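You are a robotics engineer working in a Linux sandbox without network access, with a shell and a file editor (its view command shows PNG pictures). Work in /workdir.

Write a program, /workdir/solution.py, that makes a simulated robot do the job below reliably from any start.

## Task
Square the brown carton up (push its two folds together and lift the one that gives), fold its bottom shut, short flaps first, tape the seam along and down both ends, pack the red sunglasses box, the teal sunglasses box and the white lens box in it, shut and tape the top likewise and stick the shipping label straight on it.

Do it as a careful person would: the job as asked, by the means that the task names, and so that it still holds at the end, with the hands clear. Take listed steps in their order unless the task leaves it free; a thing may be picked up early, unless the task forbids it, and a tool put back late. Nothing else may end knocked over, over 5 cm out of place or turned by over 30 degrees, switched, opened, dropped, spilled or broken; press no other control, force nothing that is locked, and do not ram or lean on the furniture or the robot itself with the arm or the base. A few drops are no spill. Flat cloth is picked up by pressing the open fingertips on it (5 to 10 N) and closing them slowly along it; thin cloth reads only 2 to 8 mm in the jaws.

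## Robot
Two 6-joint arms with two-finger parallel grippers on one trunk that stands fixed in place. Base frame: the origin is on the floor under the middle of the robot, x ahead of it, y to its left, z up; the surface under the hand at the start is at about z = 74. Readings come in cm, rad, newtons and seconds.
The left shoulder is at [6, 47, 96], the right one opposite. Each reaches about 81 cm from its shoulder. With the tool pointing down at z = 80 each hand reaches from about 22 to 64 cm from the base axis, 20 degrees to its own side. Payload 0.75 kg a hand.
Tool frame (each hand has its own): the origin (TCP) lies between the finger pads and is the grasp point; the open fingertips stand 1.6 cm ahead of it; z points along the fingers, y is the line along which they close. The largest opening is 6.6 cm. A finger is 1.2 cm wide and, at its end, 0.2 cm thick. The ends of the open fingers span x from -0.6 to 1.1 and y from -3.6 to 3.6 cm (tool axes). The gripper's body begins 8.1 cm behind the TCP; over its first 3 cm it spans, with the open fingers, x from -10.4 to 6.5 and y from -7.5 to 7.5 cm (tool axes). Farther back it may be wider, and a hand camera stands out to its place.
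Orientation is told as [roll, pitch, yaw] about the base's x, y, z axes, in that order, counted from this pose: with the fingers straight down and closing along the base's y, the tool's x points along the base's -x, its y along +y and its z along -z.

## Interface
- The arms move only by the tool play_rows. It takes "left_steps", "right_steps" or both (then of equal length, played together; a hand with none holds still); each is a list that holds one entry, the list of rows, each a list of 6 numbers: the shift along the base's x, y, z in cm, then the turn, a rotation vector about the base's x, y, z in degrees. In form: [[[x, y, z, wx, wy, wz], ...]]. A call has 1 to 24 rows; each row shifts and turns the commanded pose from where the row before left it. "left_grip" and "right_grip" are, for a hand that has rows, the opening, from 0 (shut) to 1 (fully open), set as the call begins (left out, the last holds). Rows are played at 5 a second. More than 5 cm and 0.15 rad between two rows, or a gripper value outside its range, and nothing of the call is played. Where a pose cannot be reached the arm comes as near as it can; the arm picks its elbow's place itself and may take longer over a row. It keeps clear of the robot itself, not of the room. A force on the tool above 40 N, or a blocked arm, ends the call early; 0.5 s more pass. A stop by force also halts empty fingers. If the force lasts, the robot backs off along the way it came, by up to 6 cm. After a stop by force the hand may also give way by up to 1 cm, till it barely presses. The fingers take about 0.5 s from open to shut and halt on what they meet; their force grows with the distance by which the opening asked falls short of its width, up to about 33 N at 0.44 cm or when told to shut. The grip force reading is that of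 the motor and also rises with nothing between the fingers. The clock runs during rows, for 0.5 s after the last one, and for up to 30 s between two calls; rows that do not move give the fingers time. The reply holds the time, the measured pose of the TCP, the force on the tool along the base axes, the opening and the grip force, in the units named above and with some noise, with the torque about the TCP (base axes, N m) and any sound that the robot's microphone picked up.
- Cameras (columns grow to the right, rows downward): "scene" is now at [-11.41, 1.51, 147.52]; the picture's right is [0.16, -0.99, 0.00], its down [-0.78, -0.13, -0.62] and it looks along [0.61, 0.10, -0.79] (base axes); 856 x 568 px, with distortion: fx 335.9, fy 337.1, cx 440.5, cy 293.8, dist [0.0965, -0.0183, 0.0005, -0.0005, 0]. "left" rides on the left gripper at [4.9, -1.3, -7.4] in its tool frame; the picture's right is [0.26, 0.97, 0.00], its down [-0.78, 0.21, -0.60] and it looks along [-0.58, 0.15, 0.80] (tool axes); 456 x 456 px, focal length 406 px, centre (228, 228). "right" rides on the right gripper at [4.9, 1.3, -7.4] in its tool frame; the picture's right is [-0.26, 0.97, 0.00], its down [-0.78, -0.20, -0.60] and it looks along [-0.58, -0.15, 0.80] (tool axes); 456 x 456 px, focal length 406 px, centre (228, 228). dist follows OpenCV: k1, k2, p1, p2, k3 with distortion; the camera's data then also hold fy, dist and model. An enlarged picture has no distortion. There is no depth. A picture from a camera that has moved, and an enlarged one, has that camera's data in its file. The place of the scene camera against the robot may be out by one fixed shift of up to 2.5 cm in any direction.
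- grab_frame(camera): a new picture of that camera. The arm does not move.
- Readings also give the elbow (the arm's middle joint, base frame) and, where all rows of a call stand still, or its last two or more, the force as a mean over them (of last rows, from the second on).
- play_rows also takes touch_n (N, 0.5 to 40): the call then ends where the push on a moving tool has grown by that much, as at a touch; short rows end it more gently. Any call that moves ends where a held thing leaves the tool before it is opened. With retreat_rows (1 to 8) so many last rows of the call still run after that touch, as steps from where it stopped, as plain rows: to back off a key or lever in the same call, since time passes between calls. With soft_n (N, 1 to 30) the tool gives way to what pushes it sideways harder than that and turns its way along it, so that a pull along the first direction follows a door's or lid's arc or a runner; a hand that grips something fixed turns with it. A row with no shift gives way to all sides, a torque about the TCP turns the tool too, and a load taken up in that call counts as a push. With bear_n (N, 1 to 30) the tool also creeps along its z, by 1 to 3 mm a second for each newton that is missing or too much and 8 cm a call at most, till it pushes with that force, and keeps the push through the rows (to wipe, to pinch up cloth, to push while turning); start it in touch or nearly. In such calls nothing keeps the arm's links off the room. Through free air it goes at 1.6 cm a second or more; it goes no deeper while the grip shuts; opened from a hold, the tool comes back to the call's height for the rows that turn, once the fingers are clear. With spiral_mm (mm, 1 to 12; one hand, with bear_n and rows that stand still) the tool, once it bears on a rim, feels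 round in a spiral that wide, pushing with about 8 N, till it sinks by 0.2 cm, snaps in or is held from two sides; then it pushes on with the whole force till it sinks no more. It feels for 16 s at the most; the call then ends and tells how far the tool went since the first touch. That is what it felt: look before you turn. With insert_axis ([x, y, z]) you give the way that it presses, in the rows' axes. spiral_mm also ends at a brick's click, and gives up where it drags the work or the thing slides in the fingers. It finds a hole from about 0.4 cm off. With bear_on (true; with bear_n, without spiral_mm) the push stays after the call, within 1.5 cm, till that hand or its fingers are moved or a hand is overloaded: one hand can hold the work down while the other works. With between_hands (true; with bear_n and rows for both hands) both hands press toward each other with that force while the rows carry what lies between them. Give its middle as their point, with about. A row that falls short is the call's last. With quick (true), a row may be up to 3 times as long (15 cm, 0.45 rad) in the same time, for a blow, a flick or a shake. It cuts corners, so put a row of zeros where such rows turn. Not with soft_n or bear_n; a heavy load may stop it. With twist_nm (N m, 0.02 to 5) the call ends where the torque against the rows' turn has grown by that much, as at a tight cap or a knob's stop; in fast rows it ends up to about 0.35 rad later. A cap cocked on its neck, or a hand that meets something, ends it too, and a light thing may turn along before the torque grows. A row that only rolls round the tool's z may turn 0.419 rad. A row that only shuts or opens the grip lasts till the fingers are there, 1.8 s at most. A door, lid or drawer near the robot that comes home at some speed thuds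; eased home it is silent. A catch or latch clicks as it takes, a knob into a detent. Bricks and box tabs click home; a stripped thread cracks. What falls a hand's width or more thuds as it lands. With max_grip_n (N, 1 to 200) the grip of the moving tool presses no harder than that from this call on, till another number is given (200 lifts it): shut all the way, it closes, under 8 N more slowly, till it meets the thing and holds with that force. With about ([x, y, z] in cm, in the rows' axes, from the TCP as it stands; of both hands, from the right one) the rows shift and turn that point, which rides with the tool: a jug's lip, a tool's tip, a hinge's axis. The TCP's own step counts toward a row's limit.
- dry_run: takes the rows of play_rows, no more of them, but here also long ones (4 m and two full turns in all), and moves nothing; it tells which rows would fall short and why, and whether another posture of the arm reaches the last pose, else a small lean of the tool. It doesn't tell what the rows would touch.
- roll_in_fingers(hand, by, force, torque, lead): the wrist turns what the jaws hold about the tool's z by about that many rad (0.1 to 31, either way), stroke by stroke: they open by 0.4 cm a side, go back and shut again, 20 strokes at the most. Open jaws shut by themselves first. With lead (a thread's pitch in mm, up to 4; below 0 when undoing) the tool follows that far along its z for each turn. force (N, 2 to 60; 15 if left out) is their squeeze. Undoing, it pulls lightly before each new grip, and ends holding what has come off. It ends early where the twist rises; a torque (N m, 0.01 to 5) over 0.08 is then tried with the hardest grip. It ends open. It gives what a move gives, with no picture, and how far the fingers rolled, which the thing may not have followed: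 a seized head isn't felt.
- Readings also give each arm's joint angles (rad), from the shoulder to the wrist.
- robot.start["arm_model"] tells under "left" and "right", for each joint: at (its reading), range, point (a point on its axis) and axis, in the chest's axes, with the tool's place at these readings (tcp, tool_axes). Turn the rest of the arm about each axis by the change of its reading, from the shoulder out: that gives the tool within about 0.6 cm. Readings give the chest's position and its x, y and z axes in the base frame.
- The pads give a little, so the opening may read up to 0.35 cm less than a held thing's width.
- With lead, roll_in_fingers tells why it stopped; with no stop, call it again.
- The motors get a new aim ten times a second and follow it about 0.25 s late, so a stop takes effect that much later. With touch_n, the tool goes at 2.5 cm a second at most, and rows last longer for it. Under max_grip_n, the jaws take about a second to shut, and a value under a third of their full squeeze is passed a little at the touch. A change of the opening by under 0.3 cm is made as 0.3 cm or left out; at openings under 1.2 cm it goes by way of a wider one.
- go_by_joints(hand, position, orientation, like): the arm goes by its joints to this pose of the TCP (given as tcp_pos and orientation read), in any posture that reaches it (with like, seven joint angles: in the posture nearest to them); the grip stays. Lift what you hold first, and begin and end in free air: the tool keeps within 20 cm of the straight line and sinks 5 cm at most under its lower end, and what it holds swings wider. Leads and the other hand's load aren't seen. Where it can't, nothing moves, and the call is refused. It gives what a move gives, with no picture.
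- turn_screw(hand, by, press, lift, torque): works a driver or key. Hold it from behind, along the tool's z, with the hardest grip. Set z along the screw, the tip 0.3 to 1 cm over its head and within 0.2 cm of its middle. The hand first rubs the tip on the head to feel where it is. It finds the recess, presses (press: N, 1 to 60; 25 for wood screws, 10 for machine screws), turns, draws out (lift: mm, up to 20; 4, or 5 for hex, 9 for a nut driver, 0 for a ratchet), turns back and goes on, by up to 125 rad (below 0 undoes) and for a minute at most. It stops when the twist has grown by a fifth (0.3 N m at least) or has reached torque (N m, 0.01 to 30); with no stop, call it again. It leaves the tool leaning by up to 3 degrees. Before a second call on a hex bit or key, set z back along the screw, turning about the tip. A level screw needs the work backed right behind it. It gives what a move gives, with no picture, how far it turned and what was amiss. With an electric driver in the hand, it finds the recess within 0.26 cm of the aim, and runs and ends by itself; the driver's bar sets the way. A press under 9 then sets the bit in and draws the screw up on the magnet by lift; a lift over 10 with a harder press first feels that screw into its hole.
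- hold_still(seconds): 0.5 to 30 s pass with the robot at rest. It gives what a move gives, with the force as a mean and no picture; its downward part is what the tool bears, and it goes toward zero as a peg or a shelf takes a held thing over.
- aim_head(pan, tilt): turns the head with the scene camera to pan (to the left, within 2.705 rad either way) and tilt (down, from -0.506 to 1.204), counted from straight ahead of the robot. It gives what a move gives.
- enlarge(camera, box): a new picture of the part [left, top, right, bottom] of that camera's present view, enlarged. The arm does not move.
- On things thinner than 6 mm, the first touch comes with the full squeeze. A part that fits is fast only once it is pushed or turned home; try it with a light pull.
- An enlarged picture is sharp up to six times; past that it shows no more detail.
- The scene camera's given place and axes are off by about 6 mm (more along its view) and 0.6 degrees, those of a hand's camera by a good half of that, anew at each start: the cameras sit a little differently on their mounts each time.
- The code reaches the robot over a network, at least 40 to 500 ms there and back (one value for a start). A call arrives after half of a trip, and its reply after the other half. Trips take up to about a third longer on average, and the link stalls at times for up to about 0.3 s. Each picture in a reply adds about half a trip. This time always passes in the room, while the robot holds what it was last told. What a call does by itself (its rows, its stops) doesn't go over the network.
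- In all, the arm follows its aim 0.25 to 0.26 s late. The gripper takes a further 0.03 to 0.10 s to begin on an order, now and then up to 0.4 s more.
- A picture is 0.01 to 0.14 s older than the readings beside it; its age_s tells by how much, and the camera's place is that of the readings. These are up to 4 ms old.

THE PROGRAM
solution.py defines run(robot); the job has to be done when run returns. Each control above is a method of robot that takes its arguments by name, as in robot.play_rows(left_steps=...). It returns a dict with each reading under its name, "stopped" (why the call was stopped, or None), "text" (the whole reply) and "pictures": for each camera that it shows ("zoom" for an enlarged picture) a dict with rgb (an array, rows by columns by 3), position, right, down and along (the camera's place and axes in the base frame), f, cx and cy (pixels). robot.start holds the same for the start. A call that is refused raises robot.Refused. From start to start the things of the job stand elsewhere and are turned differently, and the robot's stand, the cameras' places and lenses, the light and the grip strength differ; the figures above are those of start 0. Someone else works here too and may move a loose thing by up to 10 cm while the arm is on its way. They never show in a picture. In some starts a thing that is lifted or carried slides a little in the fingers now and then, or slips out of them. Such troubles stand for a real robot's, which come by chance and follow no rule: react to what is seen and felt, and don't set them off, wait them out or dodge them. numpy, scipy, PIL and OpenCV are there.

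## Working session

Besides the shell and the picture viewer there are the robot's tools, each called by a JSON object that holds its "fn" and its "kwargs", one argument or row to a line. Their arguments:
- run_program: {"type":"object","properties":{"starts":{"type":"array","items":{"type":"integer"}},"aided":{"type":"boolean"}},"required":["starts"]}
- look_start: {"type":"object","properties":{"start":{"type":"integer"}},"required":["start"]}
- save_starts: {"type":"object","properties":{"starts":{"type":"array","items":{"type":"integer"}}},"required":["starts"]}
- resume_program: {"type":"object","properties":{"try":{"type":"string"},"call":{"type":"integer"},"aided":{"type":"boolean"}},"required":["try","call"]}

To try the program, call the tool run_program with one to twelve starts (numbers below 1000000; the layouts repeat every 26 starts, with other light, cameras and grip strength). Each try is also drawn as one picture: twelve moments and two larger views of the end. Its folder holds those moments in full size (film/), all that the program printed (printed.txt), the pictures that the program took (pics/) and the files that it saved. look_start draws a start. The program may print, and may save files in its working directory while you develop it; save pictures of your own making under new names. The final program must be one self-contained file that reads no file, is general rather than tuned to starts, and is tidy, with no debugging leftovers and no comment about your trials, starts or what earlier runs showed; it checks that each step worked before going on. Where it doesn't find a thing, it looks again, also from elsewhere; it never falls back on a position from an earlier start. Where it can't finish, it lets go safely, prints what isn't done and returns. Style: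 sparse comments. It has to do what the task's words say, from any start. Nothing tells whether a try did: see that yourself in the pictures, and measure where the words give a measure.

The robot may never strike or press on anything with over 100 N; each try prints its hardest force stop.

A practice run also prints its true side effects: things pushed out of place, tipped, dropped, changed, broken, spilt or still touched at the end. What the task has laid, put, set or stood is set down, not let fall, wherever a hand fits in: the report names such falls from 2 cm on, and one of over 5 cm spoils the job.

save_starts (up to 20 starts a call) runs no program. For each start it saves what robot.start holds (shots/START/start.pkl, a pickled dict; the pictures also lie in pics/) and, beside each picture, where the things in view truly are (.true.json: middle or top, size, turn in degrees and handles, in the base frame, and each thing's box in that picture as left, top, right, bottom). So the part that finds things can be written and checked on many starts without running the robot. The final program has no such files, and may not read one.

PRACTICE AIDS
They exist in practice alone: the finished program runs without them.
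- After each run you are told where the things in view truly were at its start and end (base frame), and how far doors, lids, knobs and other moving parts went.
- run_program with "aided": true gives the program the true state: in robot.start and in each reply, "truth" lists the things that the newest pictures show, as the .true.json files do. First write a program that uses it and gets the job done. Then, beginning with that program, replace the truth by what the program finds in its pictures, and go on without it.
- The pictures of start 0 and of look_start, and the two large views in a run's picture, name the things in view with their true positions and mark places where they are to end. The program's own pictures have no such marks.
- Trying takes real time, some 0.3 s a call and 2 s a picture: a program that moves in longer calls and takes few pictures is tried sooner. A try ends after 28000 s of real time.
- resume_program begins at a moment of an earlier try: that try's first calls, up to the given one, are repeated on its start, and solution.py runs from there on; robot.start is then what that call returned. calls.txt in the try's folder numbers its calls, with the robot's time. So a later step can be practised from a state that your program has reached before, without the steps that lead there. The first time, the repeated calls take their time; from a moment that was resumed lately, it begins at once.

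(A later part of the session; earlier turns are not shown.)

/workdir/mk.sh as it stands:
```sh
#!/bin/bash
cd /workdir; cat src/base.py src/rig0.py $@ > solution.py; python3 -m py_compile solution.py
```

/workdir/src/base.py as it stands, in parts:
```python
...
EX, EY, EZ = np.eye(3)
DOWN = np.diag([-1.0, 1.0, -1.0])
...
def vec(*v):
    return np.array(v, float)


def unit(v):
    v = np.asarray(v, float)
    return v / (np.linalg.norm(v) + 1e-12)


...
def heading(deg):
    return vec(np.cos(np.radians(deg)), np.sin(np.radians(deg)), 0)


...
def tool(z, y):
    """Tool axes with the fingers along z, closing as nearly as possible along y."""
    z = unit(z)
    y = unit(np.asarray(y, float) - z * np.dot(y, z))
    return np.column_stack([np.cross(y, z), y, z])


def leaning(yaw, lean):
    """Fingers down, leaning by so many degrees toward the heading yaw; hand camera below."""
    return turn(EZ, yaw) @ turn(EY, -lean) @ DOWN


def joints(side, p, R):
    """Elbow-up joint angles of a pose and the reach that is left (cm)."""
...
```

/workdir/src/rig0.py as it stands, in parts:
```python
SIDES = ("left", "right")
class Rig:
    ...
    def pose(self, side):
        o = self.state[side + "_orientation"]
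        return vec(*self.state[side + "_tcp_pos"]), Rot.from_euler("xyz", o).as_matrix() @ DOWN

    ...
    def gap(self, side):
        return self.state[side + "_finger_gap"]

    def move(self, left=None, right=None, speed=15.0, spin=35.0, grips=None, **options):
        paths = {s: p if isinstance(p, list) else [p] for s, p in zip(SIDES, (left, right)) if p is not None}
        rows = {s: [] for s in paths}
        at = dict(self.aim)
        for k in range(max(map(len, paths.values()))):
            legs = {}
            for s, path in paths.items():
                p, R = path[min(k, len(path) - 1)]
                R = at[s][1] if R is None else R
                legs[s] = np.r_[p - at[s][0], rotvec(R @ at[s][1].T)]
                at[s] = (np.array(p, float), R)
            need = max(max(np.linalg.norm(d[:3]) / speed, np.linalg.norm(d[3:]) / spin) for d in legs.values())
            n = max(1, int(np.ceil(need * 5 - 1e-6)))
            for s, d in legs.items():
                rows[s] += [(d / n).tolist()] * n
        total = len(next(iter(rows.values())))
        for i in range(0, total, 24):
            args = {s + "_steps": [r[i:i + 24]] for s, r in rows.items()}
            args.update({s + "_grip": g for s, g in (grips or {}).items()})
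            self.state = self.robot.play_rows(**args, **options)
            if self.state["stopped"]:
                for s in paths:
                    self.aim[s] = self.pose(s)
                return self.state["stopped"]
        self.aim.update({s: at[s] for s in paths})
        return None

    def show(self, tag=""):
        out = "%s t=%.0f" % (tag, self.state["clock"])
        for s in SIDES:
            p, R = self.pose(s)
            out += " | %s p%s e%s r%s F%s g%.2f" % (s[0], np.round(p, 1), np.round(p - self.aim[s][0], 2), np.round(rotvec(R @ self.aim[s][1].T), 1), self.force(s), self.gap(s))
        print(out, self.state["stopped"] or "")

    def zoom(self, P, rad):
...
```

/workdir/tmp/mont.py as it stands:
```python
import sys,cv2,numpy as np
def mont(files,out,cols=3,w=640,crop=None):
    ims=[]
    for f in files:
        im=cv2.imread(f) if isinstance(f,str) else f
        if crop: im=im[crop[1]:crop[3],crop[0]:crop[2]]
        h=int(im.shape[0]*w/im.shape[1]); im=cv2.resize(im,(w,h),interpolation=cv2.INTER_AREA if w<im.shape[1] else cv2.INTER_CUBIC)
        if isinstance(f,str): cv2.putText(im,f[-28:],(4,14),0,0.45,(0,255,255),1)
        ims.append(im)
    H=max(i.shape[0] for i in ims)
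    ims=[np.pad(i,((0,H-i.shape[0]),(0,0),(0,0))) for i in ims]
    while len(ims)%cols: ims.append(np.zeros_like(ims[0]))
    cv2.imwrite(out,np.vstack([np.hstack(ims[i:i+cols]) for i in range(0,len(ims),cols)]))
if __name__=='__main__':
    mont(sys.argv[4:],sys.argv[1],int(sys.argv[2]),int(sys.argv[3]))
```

View /workdir/tmp/m.png

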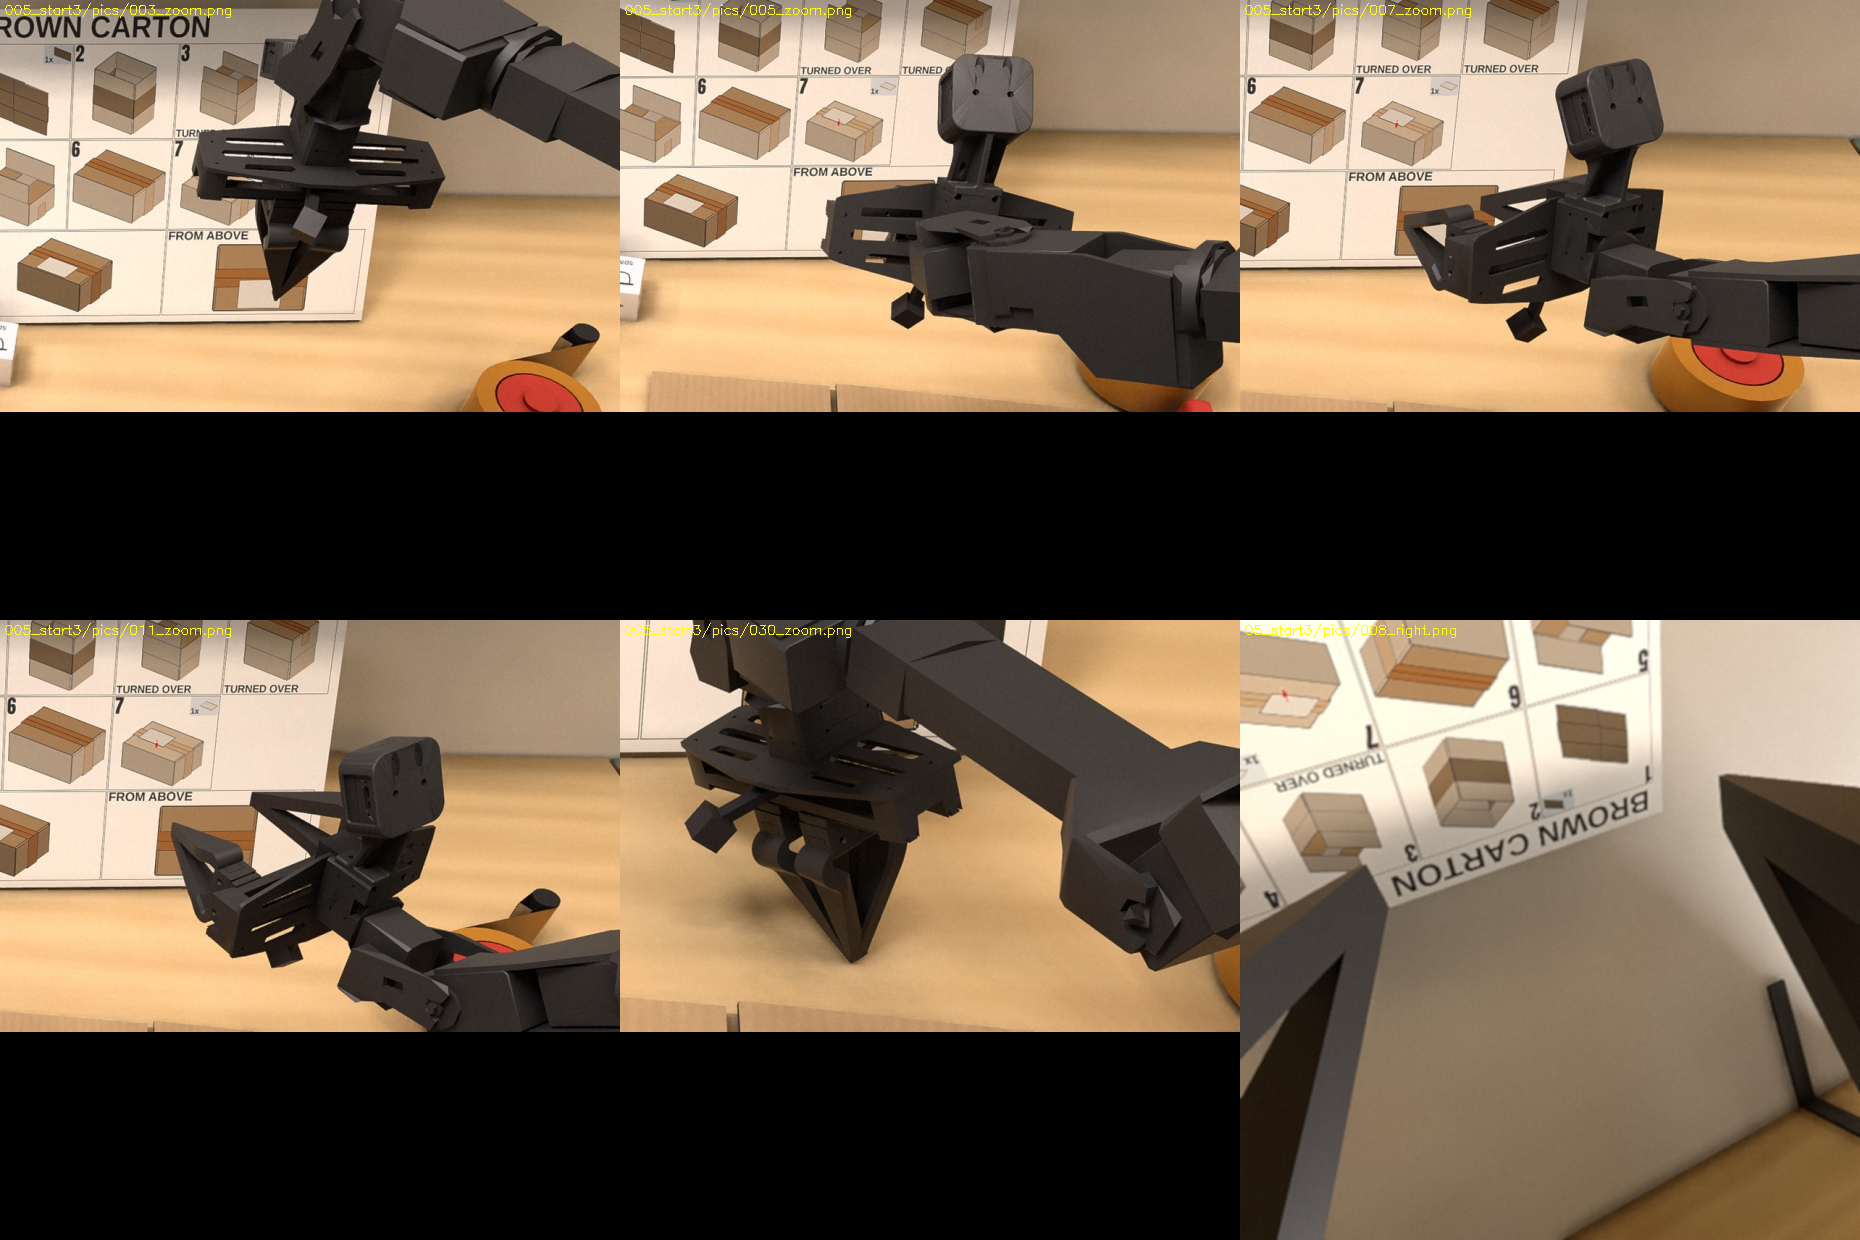

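```bash
cd /workdir
cat >> src/base.py <<'E'


def project(pic, P):
    d = np.asarray(P, float) - pic["position"]
    z = np.maximum(d @ pic["along"], 1e-3)
    x, y = d @ pic["right"] / z, d @ pic["down"] / z
    if "dist" in pic:
        k1, k2, p1, p2, k3 = pic["dist"]
        q = np.minimum(x * x + y * y, 4.0)
        k = 1 + q * (k1 + q * (k2 + q * k3))
        x, y = x * k + 2 * p1 * x * y + p2 * (q + 2 * x * x), y * k + p1 * (q + 2 * y * y) + 2 * p2 * x * y
    return np.stack([pic["cx"] + pic["f"] * x, pic["cy"] + pic.get("fy", pic["f"]) * y], -1)


def sample(pic, P, image=None):
    uv = (project(pic, P) - 0.5).astype(np.float32)
    return cv2.remap(pic["rgb"] if image is None else image, uv[..., 0], uv[..., 1], cv2.INTER_LINEAR)


def grid(origin, a, b, span_a, span_b, step):
    s, t = np.arange(*span_a, step), np.arange(*span_b, step)
    return origin + s[None, :, None] * a + t[:, None, None] * b
E
cat > tmp/dev.py <<'E'
import sys,json,glob,os; sys.path[:0]=['/workdir/src','/workdir/tmp']
from base import *
from mont import mont
np.set_printoptions(suppress=True,precision=2,linewidth=200)
def load(f):
    p={k:(np.array(v) if isinstance(v,list) else v) for k,v in json.load(open(f[:-4]+'.json')).items()}
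    p['rgb']=cv2.imread(f)[...,::-1].copy(); return p
def ortho(p,o,a,b,sa,sb,step,lines=1):
    im=sample(p,grid(np.array(o,float),a,b,sa,sb,step))[...,::-1].copy()
    ov=im.copy()
    if lines:
        for s in np.arange(np.ceil(sa[0]),sa[1],lines):
            u=int(round((s-sa[0])/step)); cv2.line(ov,(u,0),(u,im.shape[0]),(255,255,0) if s%5==0 else (255,255,255),1)
            if s%5==0: cv2.putText(im,'%d'%s,(u+2,12),0,.45,(255,0,0),1);cv2.putText(ov,'%d'%s,(u+2,12),0,.45,(255,0,0),1)
        for s in np.arange(np.ceil(sb[0]),sb[1],lines):
            u=int(round((s-sb[0])/step)); cv2.line(ov,(0,u),(im.shape[1],u),(255,255,0) if s%5==0 else (255,255,255),1)
            if s%5==0: cv2.putText(im,'%d'%s,(2,u-2),0,.45,(255,0,0),1);cv2.putText(ov,'%d'%s,(2,u-2),0,.45,(255,0,0),1)
    return cv2.addWeighted(im,.7,ov,.3,0)
def last(): return sorted(glob.glob('/workdir/runs/*'))[-1]
E
python3 - <<'E'
import re
s=open('/workdir/src/rig0.py').read()
s=s.replace('''        print(out, self.state["stopped"] or "")''','''        print(out, *[l for l in self.state["text"].split("\\n") if not l.startswith(("left_", "right_", "clock", "chest", "head pan", "left joints", "right joints"))])''')
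open('/workdir/src/rig0.py','w').write(s)
E
cat > exp/e2.py <<'E'
CAM={'right':(vec(4.9,1.3,-7.4),vec(-.58,-.15,.8)),'left':(vec(4.9,-1.3,-7.4),vec(-.58,.15,.8))}
def look(g,side,P,R,dist):
    c,a=CAM[side]
    g.move(**{side:(np.array(P)-R@(c+dist*unit(a)),R)}); g.show('look')
    return g.robot.grab_frame(camera=side)
def run(robot):
    g=Rig(robot)
    G=vec(48.1,-55.9,76.9); u=heading(-10); v=heading(80)
    g.move(left=(vec(36,45,105),DOWN),right=(vec(40,-45,105),DOWN))
    g.zoom(G+10*u,6)
    look(g,'right',G+3*u,leaning(-10,-36),38)
    look(g,'right',G+11*u,leaning(-10,-36),22)
    look(g,'right',G+11*u,leaning(-100,0),22)
    look(g,'right',G+11*u,leaning(-10,0),30)
    look(g,'right',G+11*u,leaning(80,0),22)
    look(g,'right',G-3*u,leaning(80,0),26)
    H=G-7*u-1.7*v
    g.move(right=(H+12*EZ,leaning(-10,0)));g.move(right=(H,None)); g.show('at')
    robot.grab_frame(camera='right')
    g.move(right=(H,None),grips={'right':0}); g.show('shut')
    g.move(right=(H+20*EZ,None)); g.show('up')
    g.state=robot.hold_still(seconds=1); g.show('hold')
    g.zoom(G+20*EZ,14)
    g.move(right=(vec(35,-30,105),leaning(70,0))); g.show('over')
    g.zoom(vec(35,-30,105)+8*heading(70),14)
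    g.zoom(vec(35,-30,105)+18*heading(70),7)
    robot.grab_frame(camera='right')
    look(g,'left',vec(35,-30,105)+19*heading(70),leaning(-70,20),22)
E
./mk.sh exp/e2.py
```

```text
(no output)
```

{"fn": "run_program", "kwargs": {
  "starts": [3],
  "aided": true
}}

```text
start 3: the program ran to its end; ended at 36 s after 28 calls; force stops 0; side effects: parcel gun is still touched; picture: runs/006_start3/film.png
truly, at the start (base frame, cm): brown carton middle [36.1, -19.7, 74.2], turned -96.0 degrees; red sunglasses box middle [41.6, 1.4, 76.1], turned -11.0 degrees; brown carton inside top [31.7, -19.2, 82.8], turned -96.0 degrees; teal sunglasses box middle [32.8, 22.2, 76.1], turned 84.0 degrees; white lens box middle [60.5, -5.2, 76.0], turned 81.0 degrees; shipping label middle [50.1, 18.3, 81.5], turned -101.0 degrees; brown carton left wall middle [36.5, -16.2, 74.9], turned to 2.0 degrees (shut 90.0, open 0.0); brown carton left top flap middle [45.4, -17.2, 74.9], turned to 0.0 degrees (shut 90.0, open 0.0); brown carton left bottom flap middle [27.6, -15.2, 74.9], turned to 0.0 degrees (shut 90.0, open 0.0); brown carton front top flap middle [45.4, -20.7, 74.2], turned to 0.0 degrees (shut 90.0, open 0.0); brown carton front bottom flap middle [26.8, -18.6, 74.2], turned to 0.0 degrees (shut 90.0, open 0.0); brown carton back wall middle [34.2, -36.6, 75.2], turned to 178.0 degrees (shut 90.0, open 0.0); brown carton back top flap middle [43.6, -37.6, 75.2], turned to 0.0 degrees (shut 90.0, open 0.0); brown carton back bottom flap middle [24.9, -35.5, 75.2], turned to 0.0 degrees (shut 90.0, open 0.0); label feeder middle [52.7, 17.8, 77.7], turned -101.0 degrees; carton leaflet middle [76.3, -23.7, 87.3], turned -88.0 degrees
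truly, at the end (base frame, cm): red sunglasses box middle [41.6, 1.4, 76.1], turned -11.0 degrees; brown carton inside top [33.0, -13.5, 82.8], turned -121.0 degrees; teal sunglasses box middle [32.8, 22.2, 76.1], turned 84.0 degrees; white lens box middle [60.5, -5.2, 76.0], turned 81.0 degrees; shipping label middle [50.1, 18.3, 81.5], turned -101.0 degrees; red tape gun middle [30.5, -24.9, 93.2], turned 79.0 degrees; brown carton back wall middle [28.1, -30.4, 75.2], turned to 178.0 degrees (shut 90.0, open 0.0); brown carton back top flap middle [36.2, -35.2, 75.1], turned to 0.4 degrees (shut 90.0, open 0.0); brown carton back bottom flap middle [20.1, -25.6, 75.2], turned to 0.0 degrees (shut 90.0, open 0.0); brown carton front top flap middle [44.9, -20.7, 74.2], turned to 0.0 degrees (shut 90.0, open 0.0); brown carton left wall middle [38.7, -12.8, 74.9], turned to 2.0 degrees (shut 90.0, open 0.0); brown carton left top flap middle [46.4, -17.5, 74.9], turned to 0.0 degrees (shut 90.0, open 0.0); brown carton front bottom flap middle [28.8, -11.0, 74.2], turned to 0.0 degrees (shut 90.0, open 0.0); brown carton left bottom flap middle [31.0, -8.2, 74.9], turned to 0.0 degrees (shut 90.0, open 0.0); label feeder middle [52.7, 17.8, 77.7], turned -101.0 degrees
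truly, parts that move: brown carton left wall turns from 90 (shut) to 0 (open) degrees: 2 at the start, 2 to 2 on the way, 2 at the end; brown carton left top flap turns from 90 (shut) to 0 (open) degrees: 0 at the start, 0 to 0 on the way, 0 at the end; brown carton left bottom flap turns from 90 (shut) to 0 (open) degrees: 0 at the start, 0 to 0 on the way, 0 at the end; brown carton front top flap turns from 90 (shut) to 0 (open) degrees: 0 at the start, 0 to 0 on the way, 0 at the end; brown carton front bottom flap turns from 90 (shut) to 0 (open) degrees: 0 at the start, 0 to 0 on the way, 0 at the end; brown carton back wall turns from 90 (shut) to 0 (open) degrees: 178 at the start, 178 to 178 on the way, 178 at the end; brown carton back top flap turns from 90 (shut) to 0 (open) degrees: 0 at the start, 0 to 0.4 on the way, 0.4 at the end; brown carton back bottom flap turns from 90 (shut) to 0 (open) degrees: 0 at the start, 0 to 0 on the way, 0 at the end
look t=5 | l p[ 36.3  45.  105.3] e[0.27 0.02 0.3 ] r[-0.7  0.6  0.2] F[ 3.7 -0.6  0.6] g6.60 | r p[ 47.9 -49.7 105.8] e[-3.59  2.3   0.23] r[ -0.2 -11.3   2.9] F[-6.4  0.4 -2. ] g6.60 right hand out of reach, approached as far as the arm can: row 5 (row 5: joint 5 at its end (1 is at the shoulder); short by 1.9 cm and 0.087 rad)
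look t=7 | l p[ 36.3  45.  105.3] e[0.26 0.04 0.26] r[-0.7  0.6  0.2] F[ 2.5 -1.2  0.2] g6.60 | r p[ 55.3 -53.4  89.6] e[-3.59  2.41 -0.19] r[ -0.1 -11.1   2.6] F[-7.3  1.1 -0.8] g6.60
look t=11 | l p[ 36.2  45.  105.3] e[0.21 0.05 0.27] r[-0.7  0.6  0.2] F[ 2.1 -0.6  0.1] g6.60 | r p[ 58.3 -48.2  85.6] e[-3.96  2.26 -1.53] r[-11.4   4.7   3.2] F[ 3.   0.  -0.4] g6.60
look t=14 | l p[ 36.2  45.1 105.3] e[0.16 0.09 0.31] r[-0.7  0.6  0.2] F[ 1.7 -0.3 -0.9] g6.60 | r p[ 43.7 -50.1  92.8] e[-3.49  2.35 -0.75] r[-2.4 -9.7  3. ] F[ 2.2  0.4 -0.2] g6.60
look t=17 | l p[ 36.1  45.1 105.3] e[0.13 0.09 0.33] r[-0.8  0.6  0.2] F[ 1.6 -0.2 -0.4] g6.60 | r p[ 51.9 -62.6  87.1] e[-3.73  2.61 -0.03] r[12.  -1.3  2.6] F[-3.8  1.9  0.1] g6.60
look t=19 | l p[ 36.1  45.1 105.4] e[0.12 0.1  0.35] r[-0.8  0.6  0.2] F[ 2.   0.  -0.3] g6.60 | r p[ 37.4 -62.6  89.5] e[-3.4   2.36 -0.81] r[12.8 -0.5  2.8] F[ 2.1 -1.3 -0.3] g6.60
at t=24 | l p[ 36.1  45.1 105.4] e[0.1  0.07 0.37] r[-0.8  0.6  0.3] F[ 0.4  0.  -0.2] g6.60 | r p[ 37.6 -54.1  77.6] e[-3.35  2.25  0.66] r[ -2.2 -11.3   3.2] F[ 1.5 -0.5  1.2] g6.60
shut t=25 | l p[ 36.1  45.1 105.4] e[0.09 0.07 0.38] r[-0.8  0.6  0.3] F[ 0.4 -0.1 -1.3] g6.60 | r p[ 37.5 -54.1  77.4] e[-3.4   2.25  0.48] r[ -2.2 -11.4   2.8] F[-0.8 -0.5  2.5] g2.26
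up t=27 | l p[ 36.1  45.1 105.4] e[0.08 0.08 0.38] r[-0.8  0.6  0.3] F[ 1.2 -0.1  0.7] g6.60 | r p[ 37.1 -54.   95.8] e[-3.82  2.36 -1.09] r[-1.7 -8.8  3.4] F[ 0.2  0.6 -4.8] g2.18
hold t=29 | l p[ 36.1  45.1 105.4] e[0.06 0.08 0.38] r[-0.8  0.6  0.3] F[2.4 0.6 0. ] g6.60 | r p[ 37.1 -54.   96. ] e[-3.82  2.33 -0.92] r[-1.7 -8.8  3.4] F[ 1.6 -0.4 -6. ] g2.18
over t=32 | l p[ 36.1  45.1 105.4] e[0.06 0.09 0.39] r[-0.8  0.6  0.3] F[ 2.5 -0.4  1. ] g6.60 | r p[ 31.5 -28.1 104.9] e[-3.46  1.92 -0.11] r[10.1 -3.5  2.4] F[-1.8 -1.7 -6.3] g2.18
look t=36 | l p[ 36.2   0.1 112.3] e[0.26 2.69 0.43] r[-0.2  1.7  4.1] F[-0.5  2.1 -0.6] g6.60 | r p[ 31.6 -28.  105. ] e[-3.4   2.02 -0.01] r[10.1 -3.4  2.6] F[-2.3 -2.3 -3.6] g2.18 left hand out of reach, approached as far as the arm can: row 17 (row 17: the arm is stretched; short by 2.8 cm and 0.07 rad)
```

```bash
cd /workdir; python3 tmp/mont.py tmp/m.png 4 456 runs/006_start3/pics/0[0-9][0-9]_{right,left}.png; python3 tmp/mont.py tmp/m2.png 2 800 runs/006_start3/pics/*zoom.png
```

```text
(no output)
```

View /workdir/tmp/m.png

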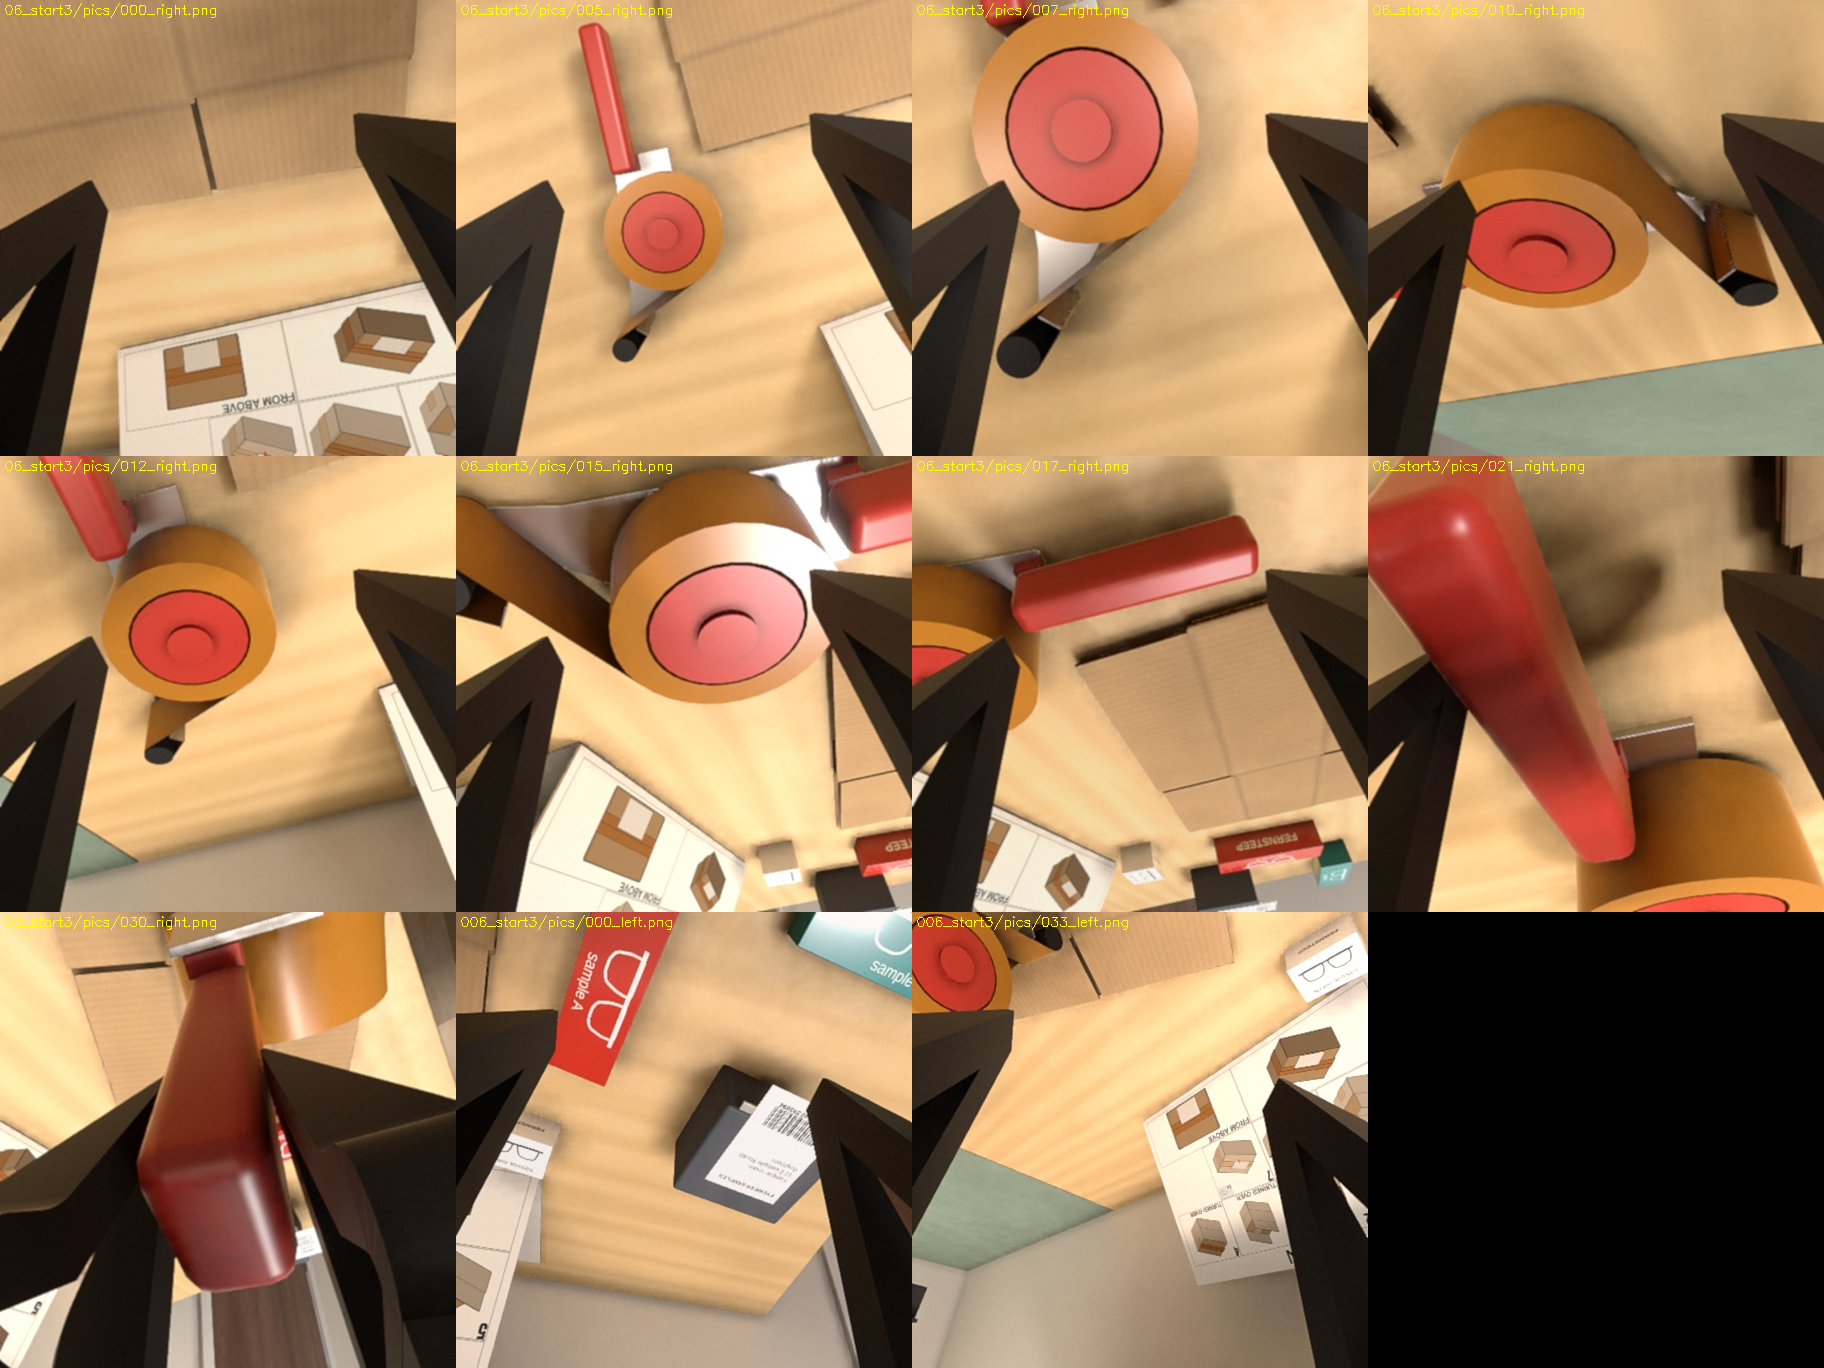

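View /workdir/tmp/m2.png

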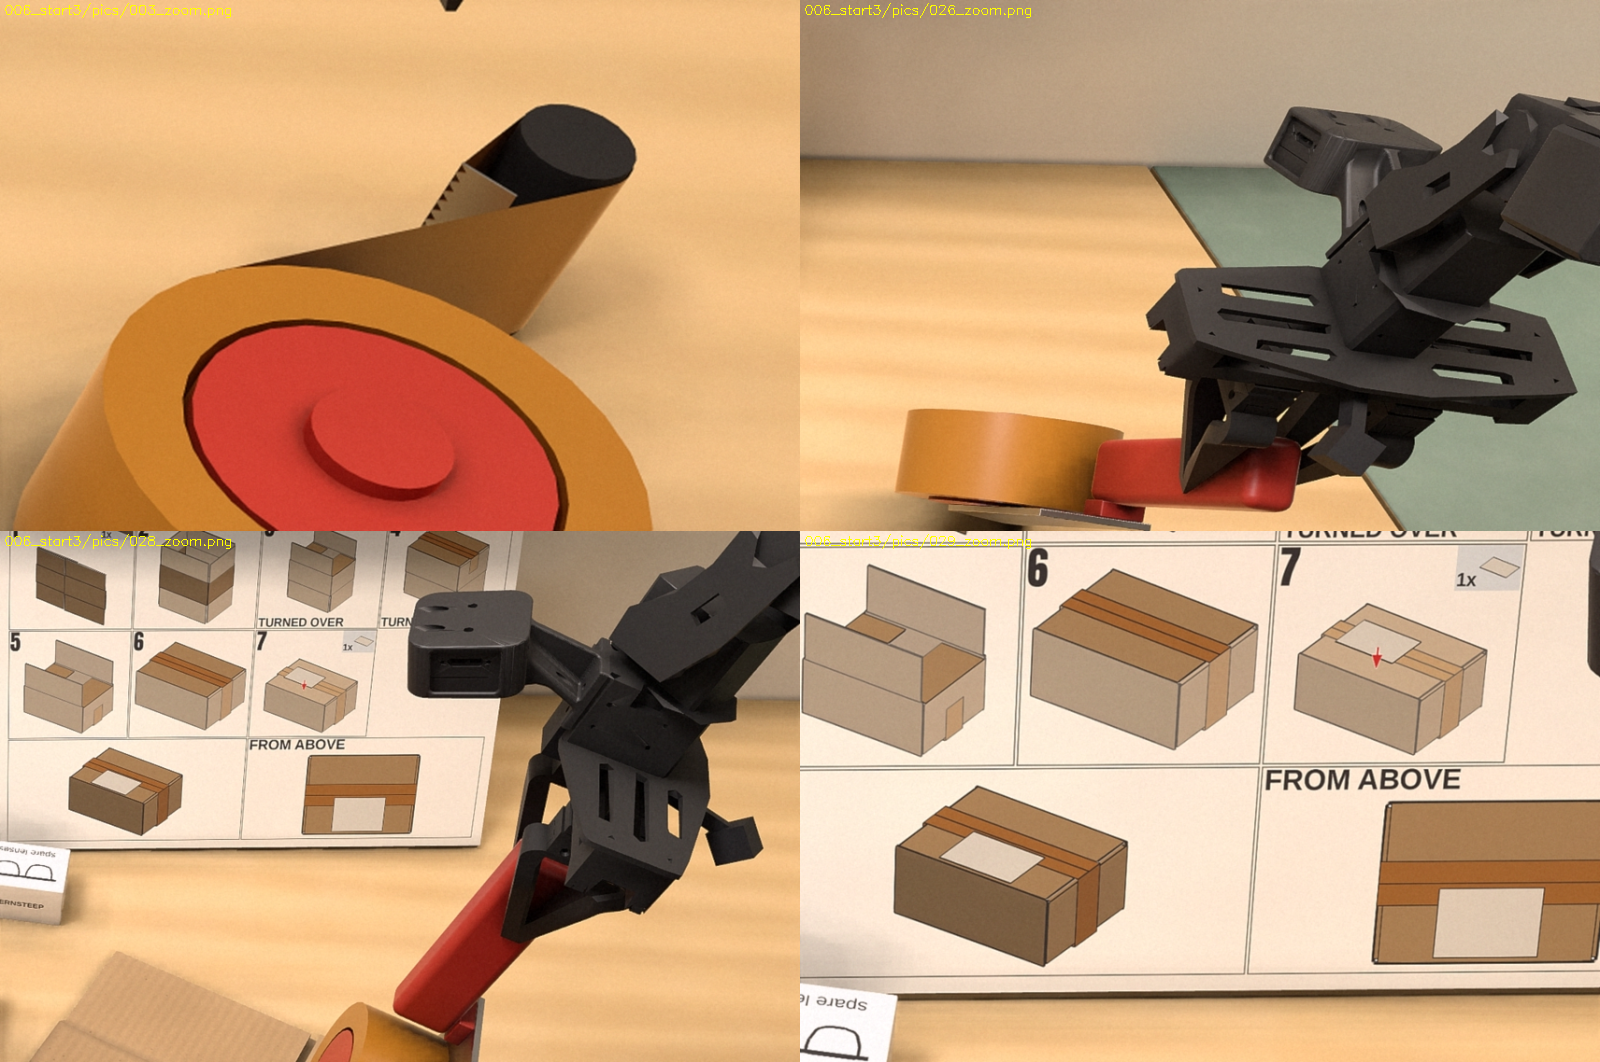

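```bash
cd /workdir; cat > tmp/t.py <<'E'
from dev import *
G=vec(48.1,-55.9,79.4); u=heading(-10); v=heading(80)
a=ortho(load('runs/006_start3/pics/005_right.png'),G,u,-v,(-18,18),(-8,8),.03)
b=ortho(load('runs/004_start3/pics/006_zoom.png'),G,u,-v,(-18,18),(-8,8),.03)
cv2.imwrite('tmp/m.png',np.vstack([a,b]))
E
python3 tmp/t.py
```

```text
(no output)
```

View /workdir/tmp/m.png

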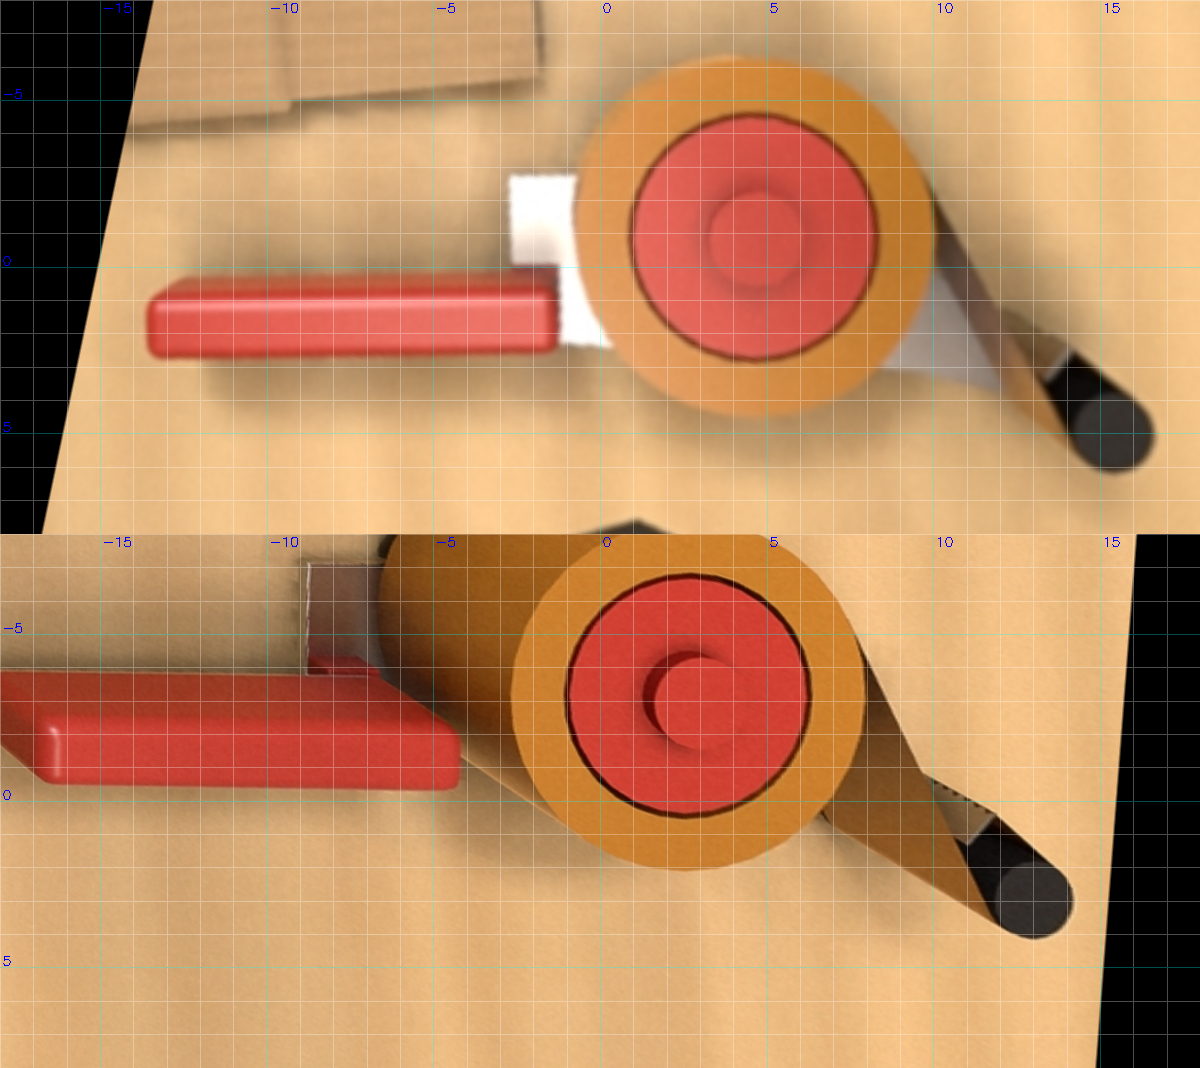

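```bash
cd /workdir
python3 - <<'E'
s=open('/workdir/src/rig0.py').read()
s=s.replace('''            if self.state["stopped"]:
''','''            if self.state["stopped"] or "out of reach" in self.state["text"]:
''')
s=s.replace('''                return self.state["stopped"]
''','''                return self.state["stopped"] or "reach"
''')
s=s.replace('''    def show(self, tag=""):
        out = "%s t=%.0f" % (tag, self.state["clock"])
        for s in SIDES:''','''    def settle(self, side, p, R=None, n=2, tol=0.15):
        for _ in range(n):
            e = p - self.pose(side)[0]
            if np.linalg.norm(e) < tol:
                break
            self.move(**{side: (self.aim[side][0] + e, R)})

    def hop(self, side, p, R, like=None):
        o = Rot.from_matrix(R @ DOWN).as_euler("xyz")
        kw = {} if like is None else {"like": list(like)}
        self.state = self.robot.go_by_joints(hand=side, position=list(map(float, p)), orientation=o.tolist(), **kw)
        self.aim[side] = (np.array(p, float), R)

    def wait(self, t):
        self.state = self.robot.hold_still(seconds=t)

    def show(self, tag="", sides="lr"):
        out = "%s t=%.0f" % (tag, self.state["clock"])
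        for s in SIDES:
            if s[0] not in sides:
                continue''')
s=s.replace('''F%s g%.2f" % (''','''F%s g%.2f q%s" % (''').replace("self.gap(s))\n","self.gap(s), np.round(np.degrees(self.state[s+'_joint angles'][4:])))\n")
open('/workdir/src/rig0.py','w').write(s)
E
cat > exp/e3.py <<'E'
def run(robot):
    g=Rig(robot)
    G=vec(48.1,-55.9,76.9); u=heading(-10); v=heading(80)
    g.move(left=(vec(36,45,105),DOWN),right=(vec(40,-50,100),DOWN))
    for x,lean,z in [(-5.5,0,76.1),(-4.6,25,76.1),(-4.2,42,76.1)]:
        H=G+x*u-1.7*v; H[2]=z; R=leaning(-10,lean)
        g.move(right=(H+10*EZ,R),grips={'right':.65}); g.move(right=(H,None),speed=6); g.settle('right',H); g.show('at','r')
        robot.grab_frame(camera='right')
        g.move(right=(g.aim['right'][0],None),grips={'right':0}); g.show('shut','r'); print(g.state['right_gripper_force'])
        robot.grab_frame(camera='right')
        g.move(right=(H+7*EZ,None),speed=5); g.show('up','r')
        g.wait(4); print(g.state['right_moment'])
        robot.grab_frame(camera='right')
        g.zoom(G+5*EZ,12); print(g.truth.get('red tape gun'))
        g.move(right=(H,None),speed=5); g.move(right=(H,None),grips={'right':.65}); g.move(right=(H+10*EZ,None))
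E
./mk.sh exp/e3.py
```

```text
(no output)
```

{"fn": "run_program", "kwargs": {
  "starts": [3],
  "aided": true
}}

```text
start 3: the program ran to its end; ended at 59 s after 43 calls; force stops 0; side effects: none; picture: runs/007_start3/film.png
truly, at the start (base frame, cm): brown carton middle [36.1, -19.7, 74.2], turned -96.0 degrees; red sunglasses box middle [41.6, 1.4, 76.1], turned -11.0 degrees; brown carton inside top [31.7, -19.2, 82.8], turned -96.0 degrees; teal sunglasses box middle [32.8, 22.2, 76.1], turned 84.0 degrees; white lens box middle [60.5, -5.2, 76.0], turned 81.0 degrees; shipping label middle [50.1, 18.3, 81.5], turned -101.0 degrees; brown carton left wall middle [36.5, -16.2, 74.9], turned to 2.0 degrees (shut 90.0, open 0.0); brown carton left top flap middle [45.4, -17.2, 74.9], turned to 0.0 degrees (shut 90.0, open 0.0); brown carton left bottom flap middle [27.6, -15.2, 74.9], turned to 0.0 degrees (shut 90.0, open 0.0); brown carton front top flap middle [45.4, -20.7, 74.2], turned to 0.0 degrees (shut 90.0, open 0.0); brown carton front bottom flap middle [26.8, -18.6, 74.2], turned to 0.0 degrees (shut 90.0, open 0.0); brown carton back wall middle [34.2, -36.6, 75.2], turned to 178.0 degrees (shut 90.0, open 0.0); brown carton back top flap middle [43.6, -37.6, 75.2], turned to 0.0 degrees (shut 90.0, open 0.0); brown carton back bottom flap middle [24.9, -35.5, 75.2], turned to 0.0 degrees (shut 90.0, open 0.0); label feeder middle [52.7, 17.8, 77.7], turned -101.0 degrees; carton leaflet middle [76.3, -23.7, 87.3], turned -88.0 degrees
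truly, at the end (base frame, cm): brown carton middle [36.1, -19.7, 74.2], turned -96.0 degrees; red sunglasses box middle [41.6, 1.4, 76.1], turned -11.0 degrees; brown carton inside top [31.7, -19.2, 82.8], turned -96.0 degrees; teal sunglasses box middle [32.8, 22.2, 76.1], turned 84.0 degrees; white lens box middle [60.5, -5.2, 76.0], turned 81.0 degrees; shipping label middle [50.1, 18.3, 81.5], turned -101.0 degrees; red tape gun middle [47.7, -56.6, 76.9], turned -12.0 degrees; brown carton back top flap middle [43.6, -37.6, 75.2], turned to 0.0 degrees (shut 90.0, open 0.0); brown carton back wall middle [34.2, -36.6, 75.2], turned to 178.0 degrees (shut 90.0, open 0.0); brown carton back bottom flap middle [24.9, -35.5, 75.2], turned to 0.0 degrees (shut 90.0, open 0.0); brown carton front top flap middle [45.4, -20.7, 74.2], turned to 0.0 degrees (shut 90.0, open 0.0); brown carton left top flap middle [45.4, -17.2, 74.9], turned to 0.0 degrees (shut 90.0, open 0.0); label feeder middle [52.7, 17.8, 77.7], turned -101.0 degrees; brown carton left wall middle [36.5, -16.2, 74.9], turned to 2.0 degrees (shut 90.0, open 0.0); brown carton front bottom flap middle [26.8, -18.6, 74.2], turned to 0.0 degrees (shut 90.0, open 0.0)
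truly, parts that move: brown carton left wall turns from 90 (shut) to 0 (open) degrees: 2 at the start, 2 to 2 on the way, 2 at the end; brown carton left top flap turns from 90 (shut) to 0 (open) degrees: 0 at the start, 0 to 0 on the way, 0 at the end; brown carton left bottom flap turns from 90 (shut) to 0 (open) degrees: 0 at the start, 0 to 0 on the way, 0 at the end; brown carton front top flap turns from 90 (shut) to 0 (open) degrees: 0 at the start, 0 to 0 on the way, 0 at the end; brown carton front bottom flap turns from 90 (shut) to 0 (open) degrees: 0 at the start, 0 to 0 on the way, 0 at the end; brown carton back wall turns from 90 (shut) to 0 (open) degrees: 178 at the start, 178 to 178 on the way, 178 at the end; brown carton back top flap turns from 90 (shut) to 0 (open) degrees: 0 at the start, 0 to 0 on the way, 0 at the end; brown carton back bottom flap turns from 90 (shut) to 0 (open) degrees: 0 at the start, 0 to 0 on the way, 0 at the end
at t=8 | r p[ 42.4 -56.6  76.2] e[0.   0.09 0.77] r[ 0.8 -0.6  0.1] F[1.  0.  1.3] g4.29 q[ 1. 37. -7.]
shut t=9 | r p[ 42.3 -56.5  76. ] e[-0.02  0.13  0.62] r[ 0.8 -0.6  0.4] F[ 0.6 -0.5  7. ] g2.18 q[ 2. 37. -7.]
22.1
up t=12 | r p[ 41.4 -56.2  81.8] e[-0.97  0.42 -1.32] r[ 1.5  2.  -0. ] F[ 0.1 -0.6 -5.3] g2.18 q[ 1. 49. -6.]
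[-0.08, 0.1, -0.02]
{'name': 'red tape gun', 'centre': [47.6, -55.6, 81.0], 'size': [30.7, 12.5, 5.8], 'yaw': -12.0, 'tilt': 17, 'foot_top_z': [73.7, 88.2], 'handles': [[38.5, -55.4, 83.7]]}
at t=26 | r p[ 43.1 -56.6  76.1] e[-0.34  0.54  0.7 ] r[ 0.6 -0.1  0.6] F[-6.8  4.5  8.3] g4.24 q[ 80.   4. -86.]
shut t=28 | r p[ 43.2 -56.9  76.1] e[-0.26  0.26  0.7 ] r[ 0.2 -0.1  0.7] F[-2.5  2.2  4.5] g2.21 q[ 81.   3. -87.]
22.1
up t=30 | r p[ 42.2 -56.5  81.8] e[-1.1   0.32 -1.29] r[1.2 2.7 0.4] F[ 0.3  0.4 -6.4] g2.18 q[ 12.  16. -18.]
[-0.07, 0.28, -0.01]
{'name': 'red tape gun', 'centre': [47.4, -55.7, 81.9], 'size': [30.7, 12.5, 5.8], 'yaw': -11.0, 'tilt': 13, 'foot_top_z': [75.4, 88.3], 'handles': [[38.1, -55.7, 83.9]]}
at t=45 | r p[ 43.8 -57.   76.1] e[-0.42 -0.18  0.79] r[-0.2 -1.2 -0.8] F[-3.8  1.2  7.6] g4.29 q[ 166.   20. -172.]
shut t=47 | r p[ 43.9 -56.9  76.1] e[-0.25 -0.09  0.8 ] r[-0.2 -1.1 -0.9] F[-3.8 -0.4  5.7] g2.24 q[ 166.   20. -172.]
22.1
up t=49 | r p[ 43.1 -56.8  82.3] e[-0.53  0.06 -0.81] r[ 0.3  0.6 -0.7] F[ 1.6 -1.1 -5.6] g2.21 q[ 128.    6. -135.]
[-0.01, 0.16, 0.05]
{'name': 'red tape gun', 'centre': [47.4, -55.8, 82.9], 'size': [30.7, 12.5, 5.8], 'yaw': -13.0, 'tilt': 2, 'foot_top_z': [79.5, 86.3], 'handles': [[37.9, -55.5, 83.1]]}
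```

```bash
cd /workdir; cat > sh.sh <<'E'
#!/bin/bash
# sh.sh pattern cols width [run]
cd /workdir; d=${4:+$(ls -d runs/$4*|tail -1)}; d=${d:-$(ls -d runs/*|tail -1)}
python3 tmp/mont.py tmp/m.png $2 $3 $(ls $d/pics/*.png | grep -v /000_ | grep -E "$1")
E
chmod +x sh.sh; ./sh.sh 'right|zoom' 4 400
```

```text
(no output)
```

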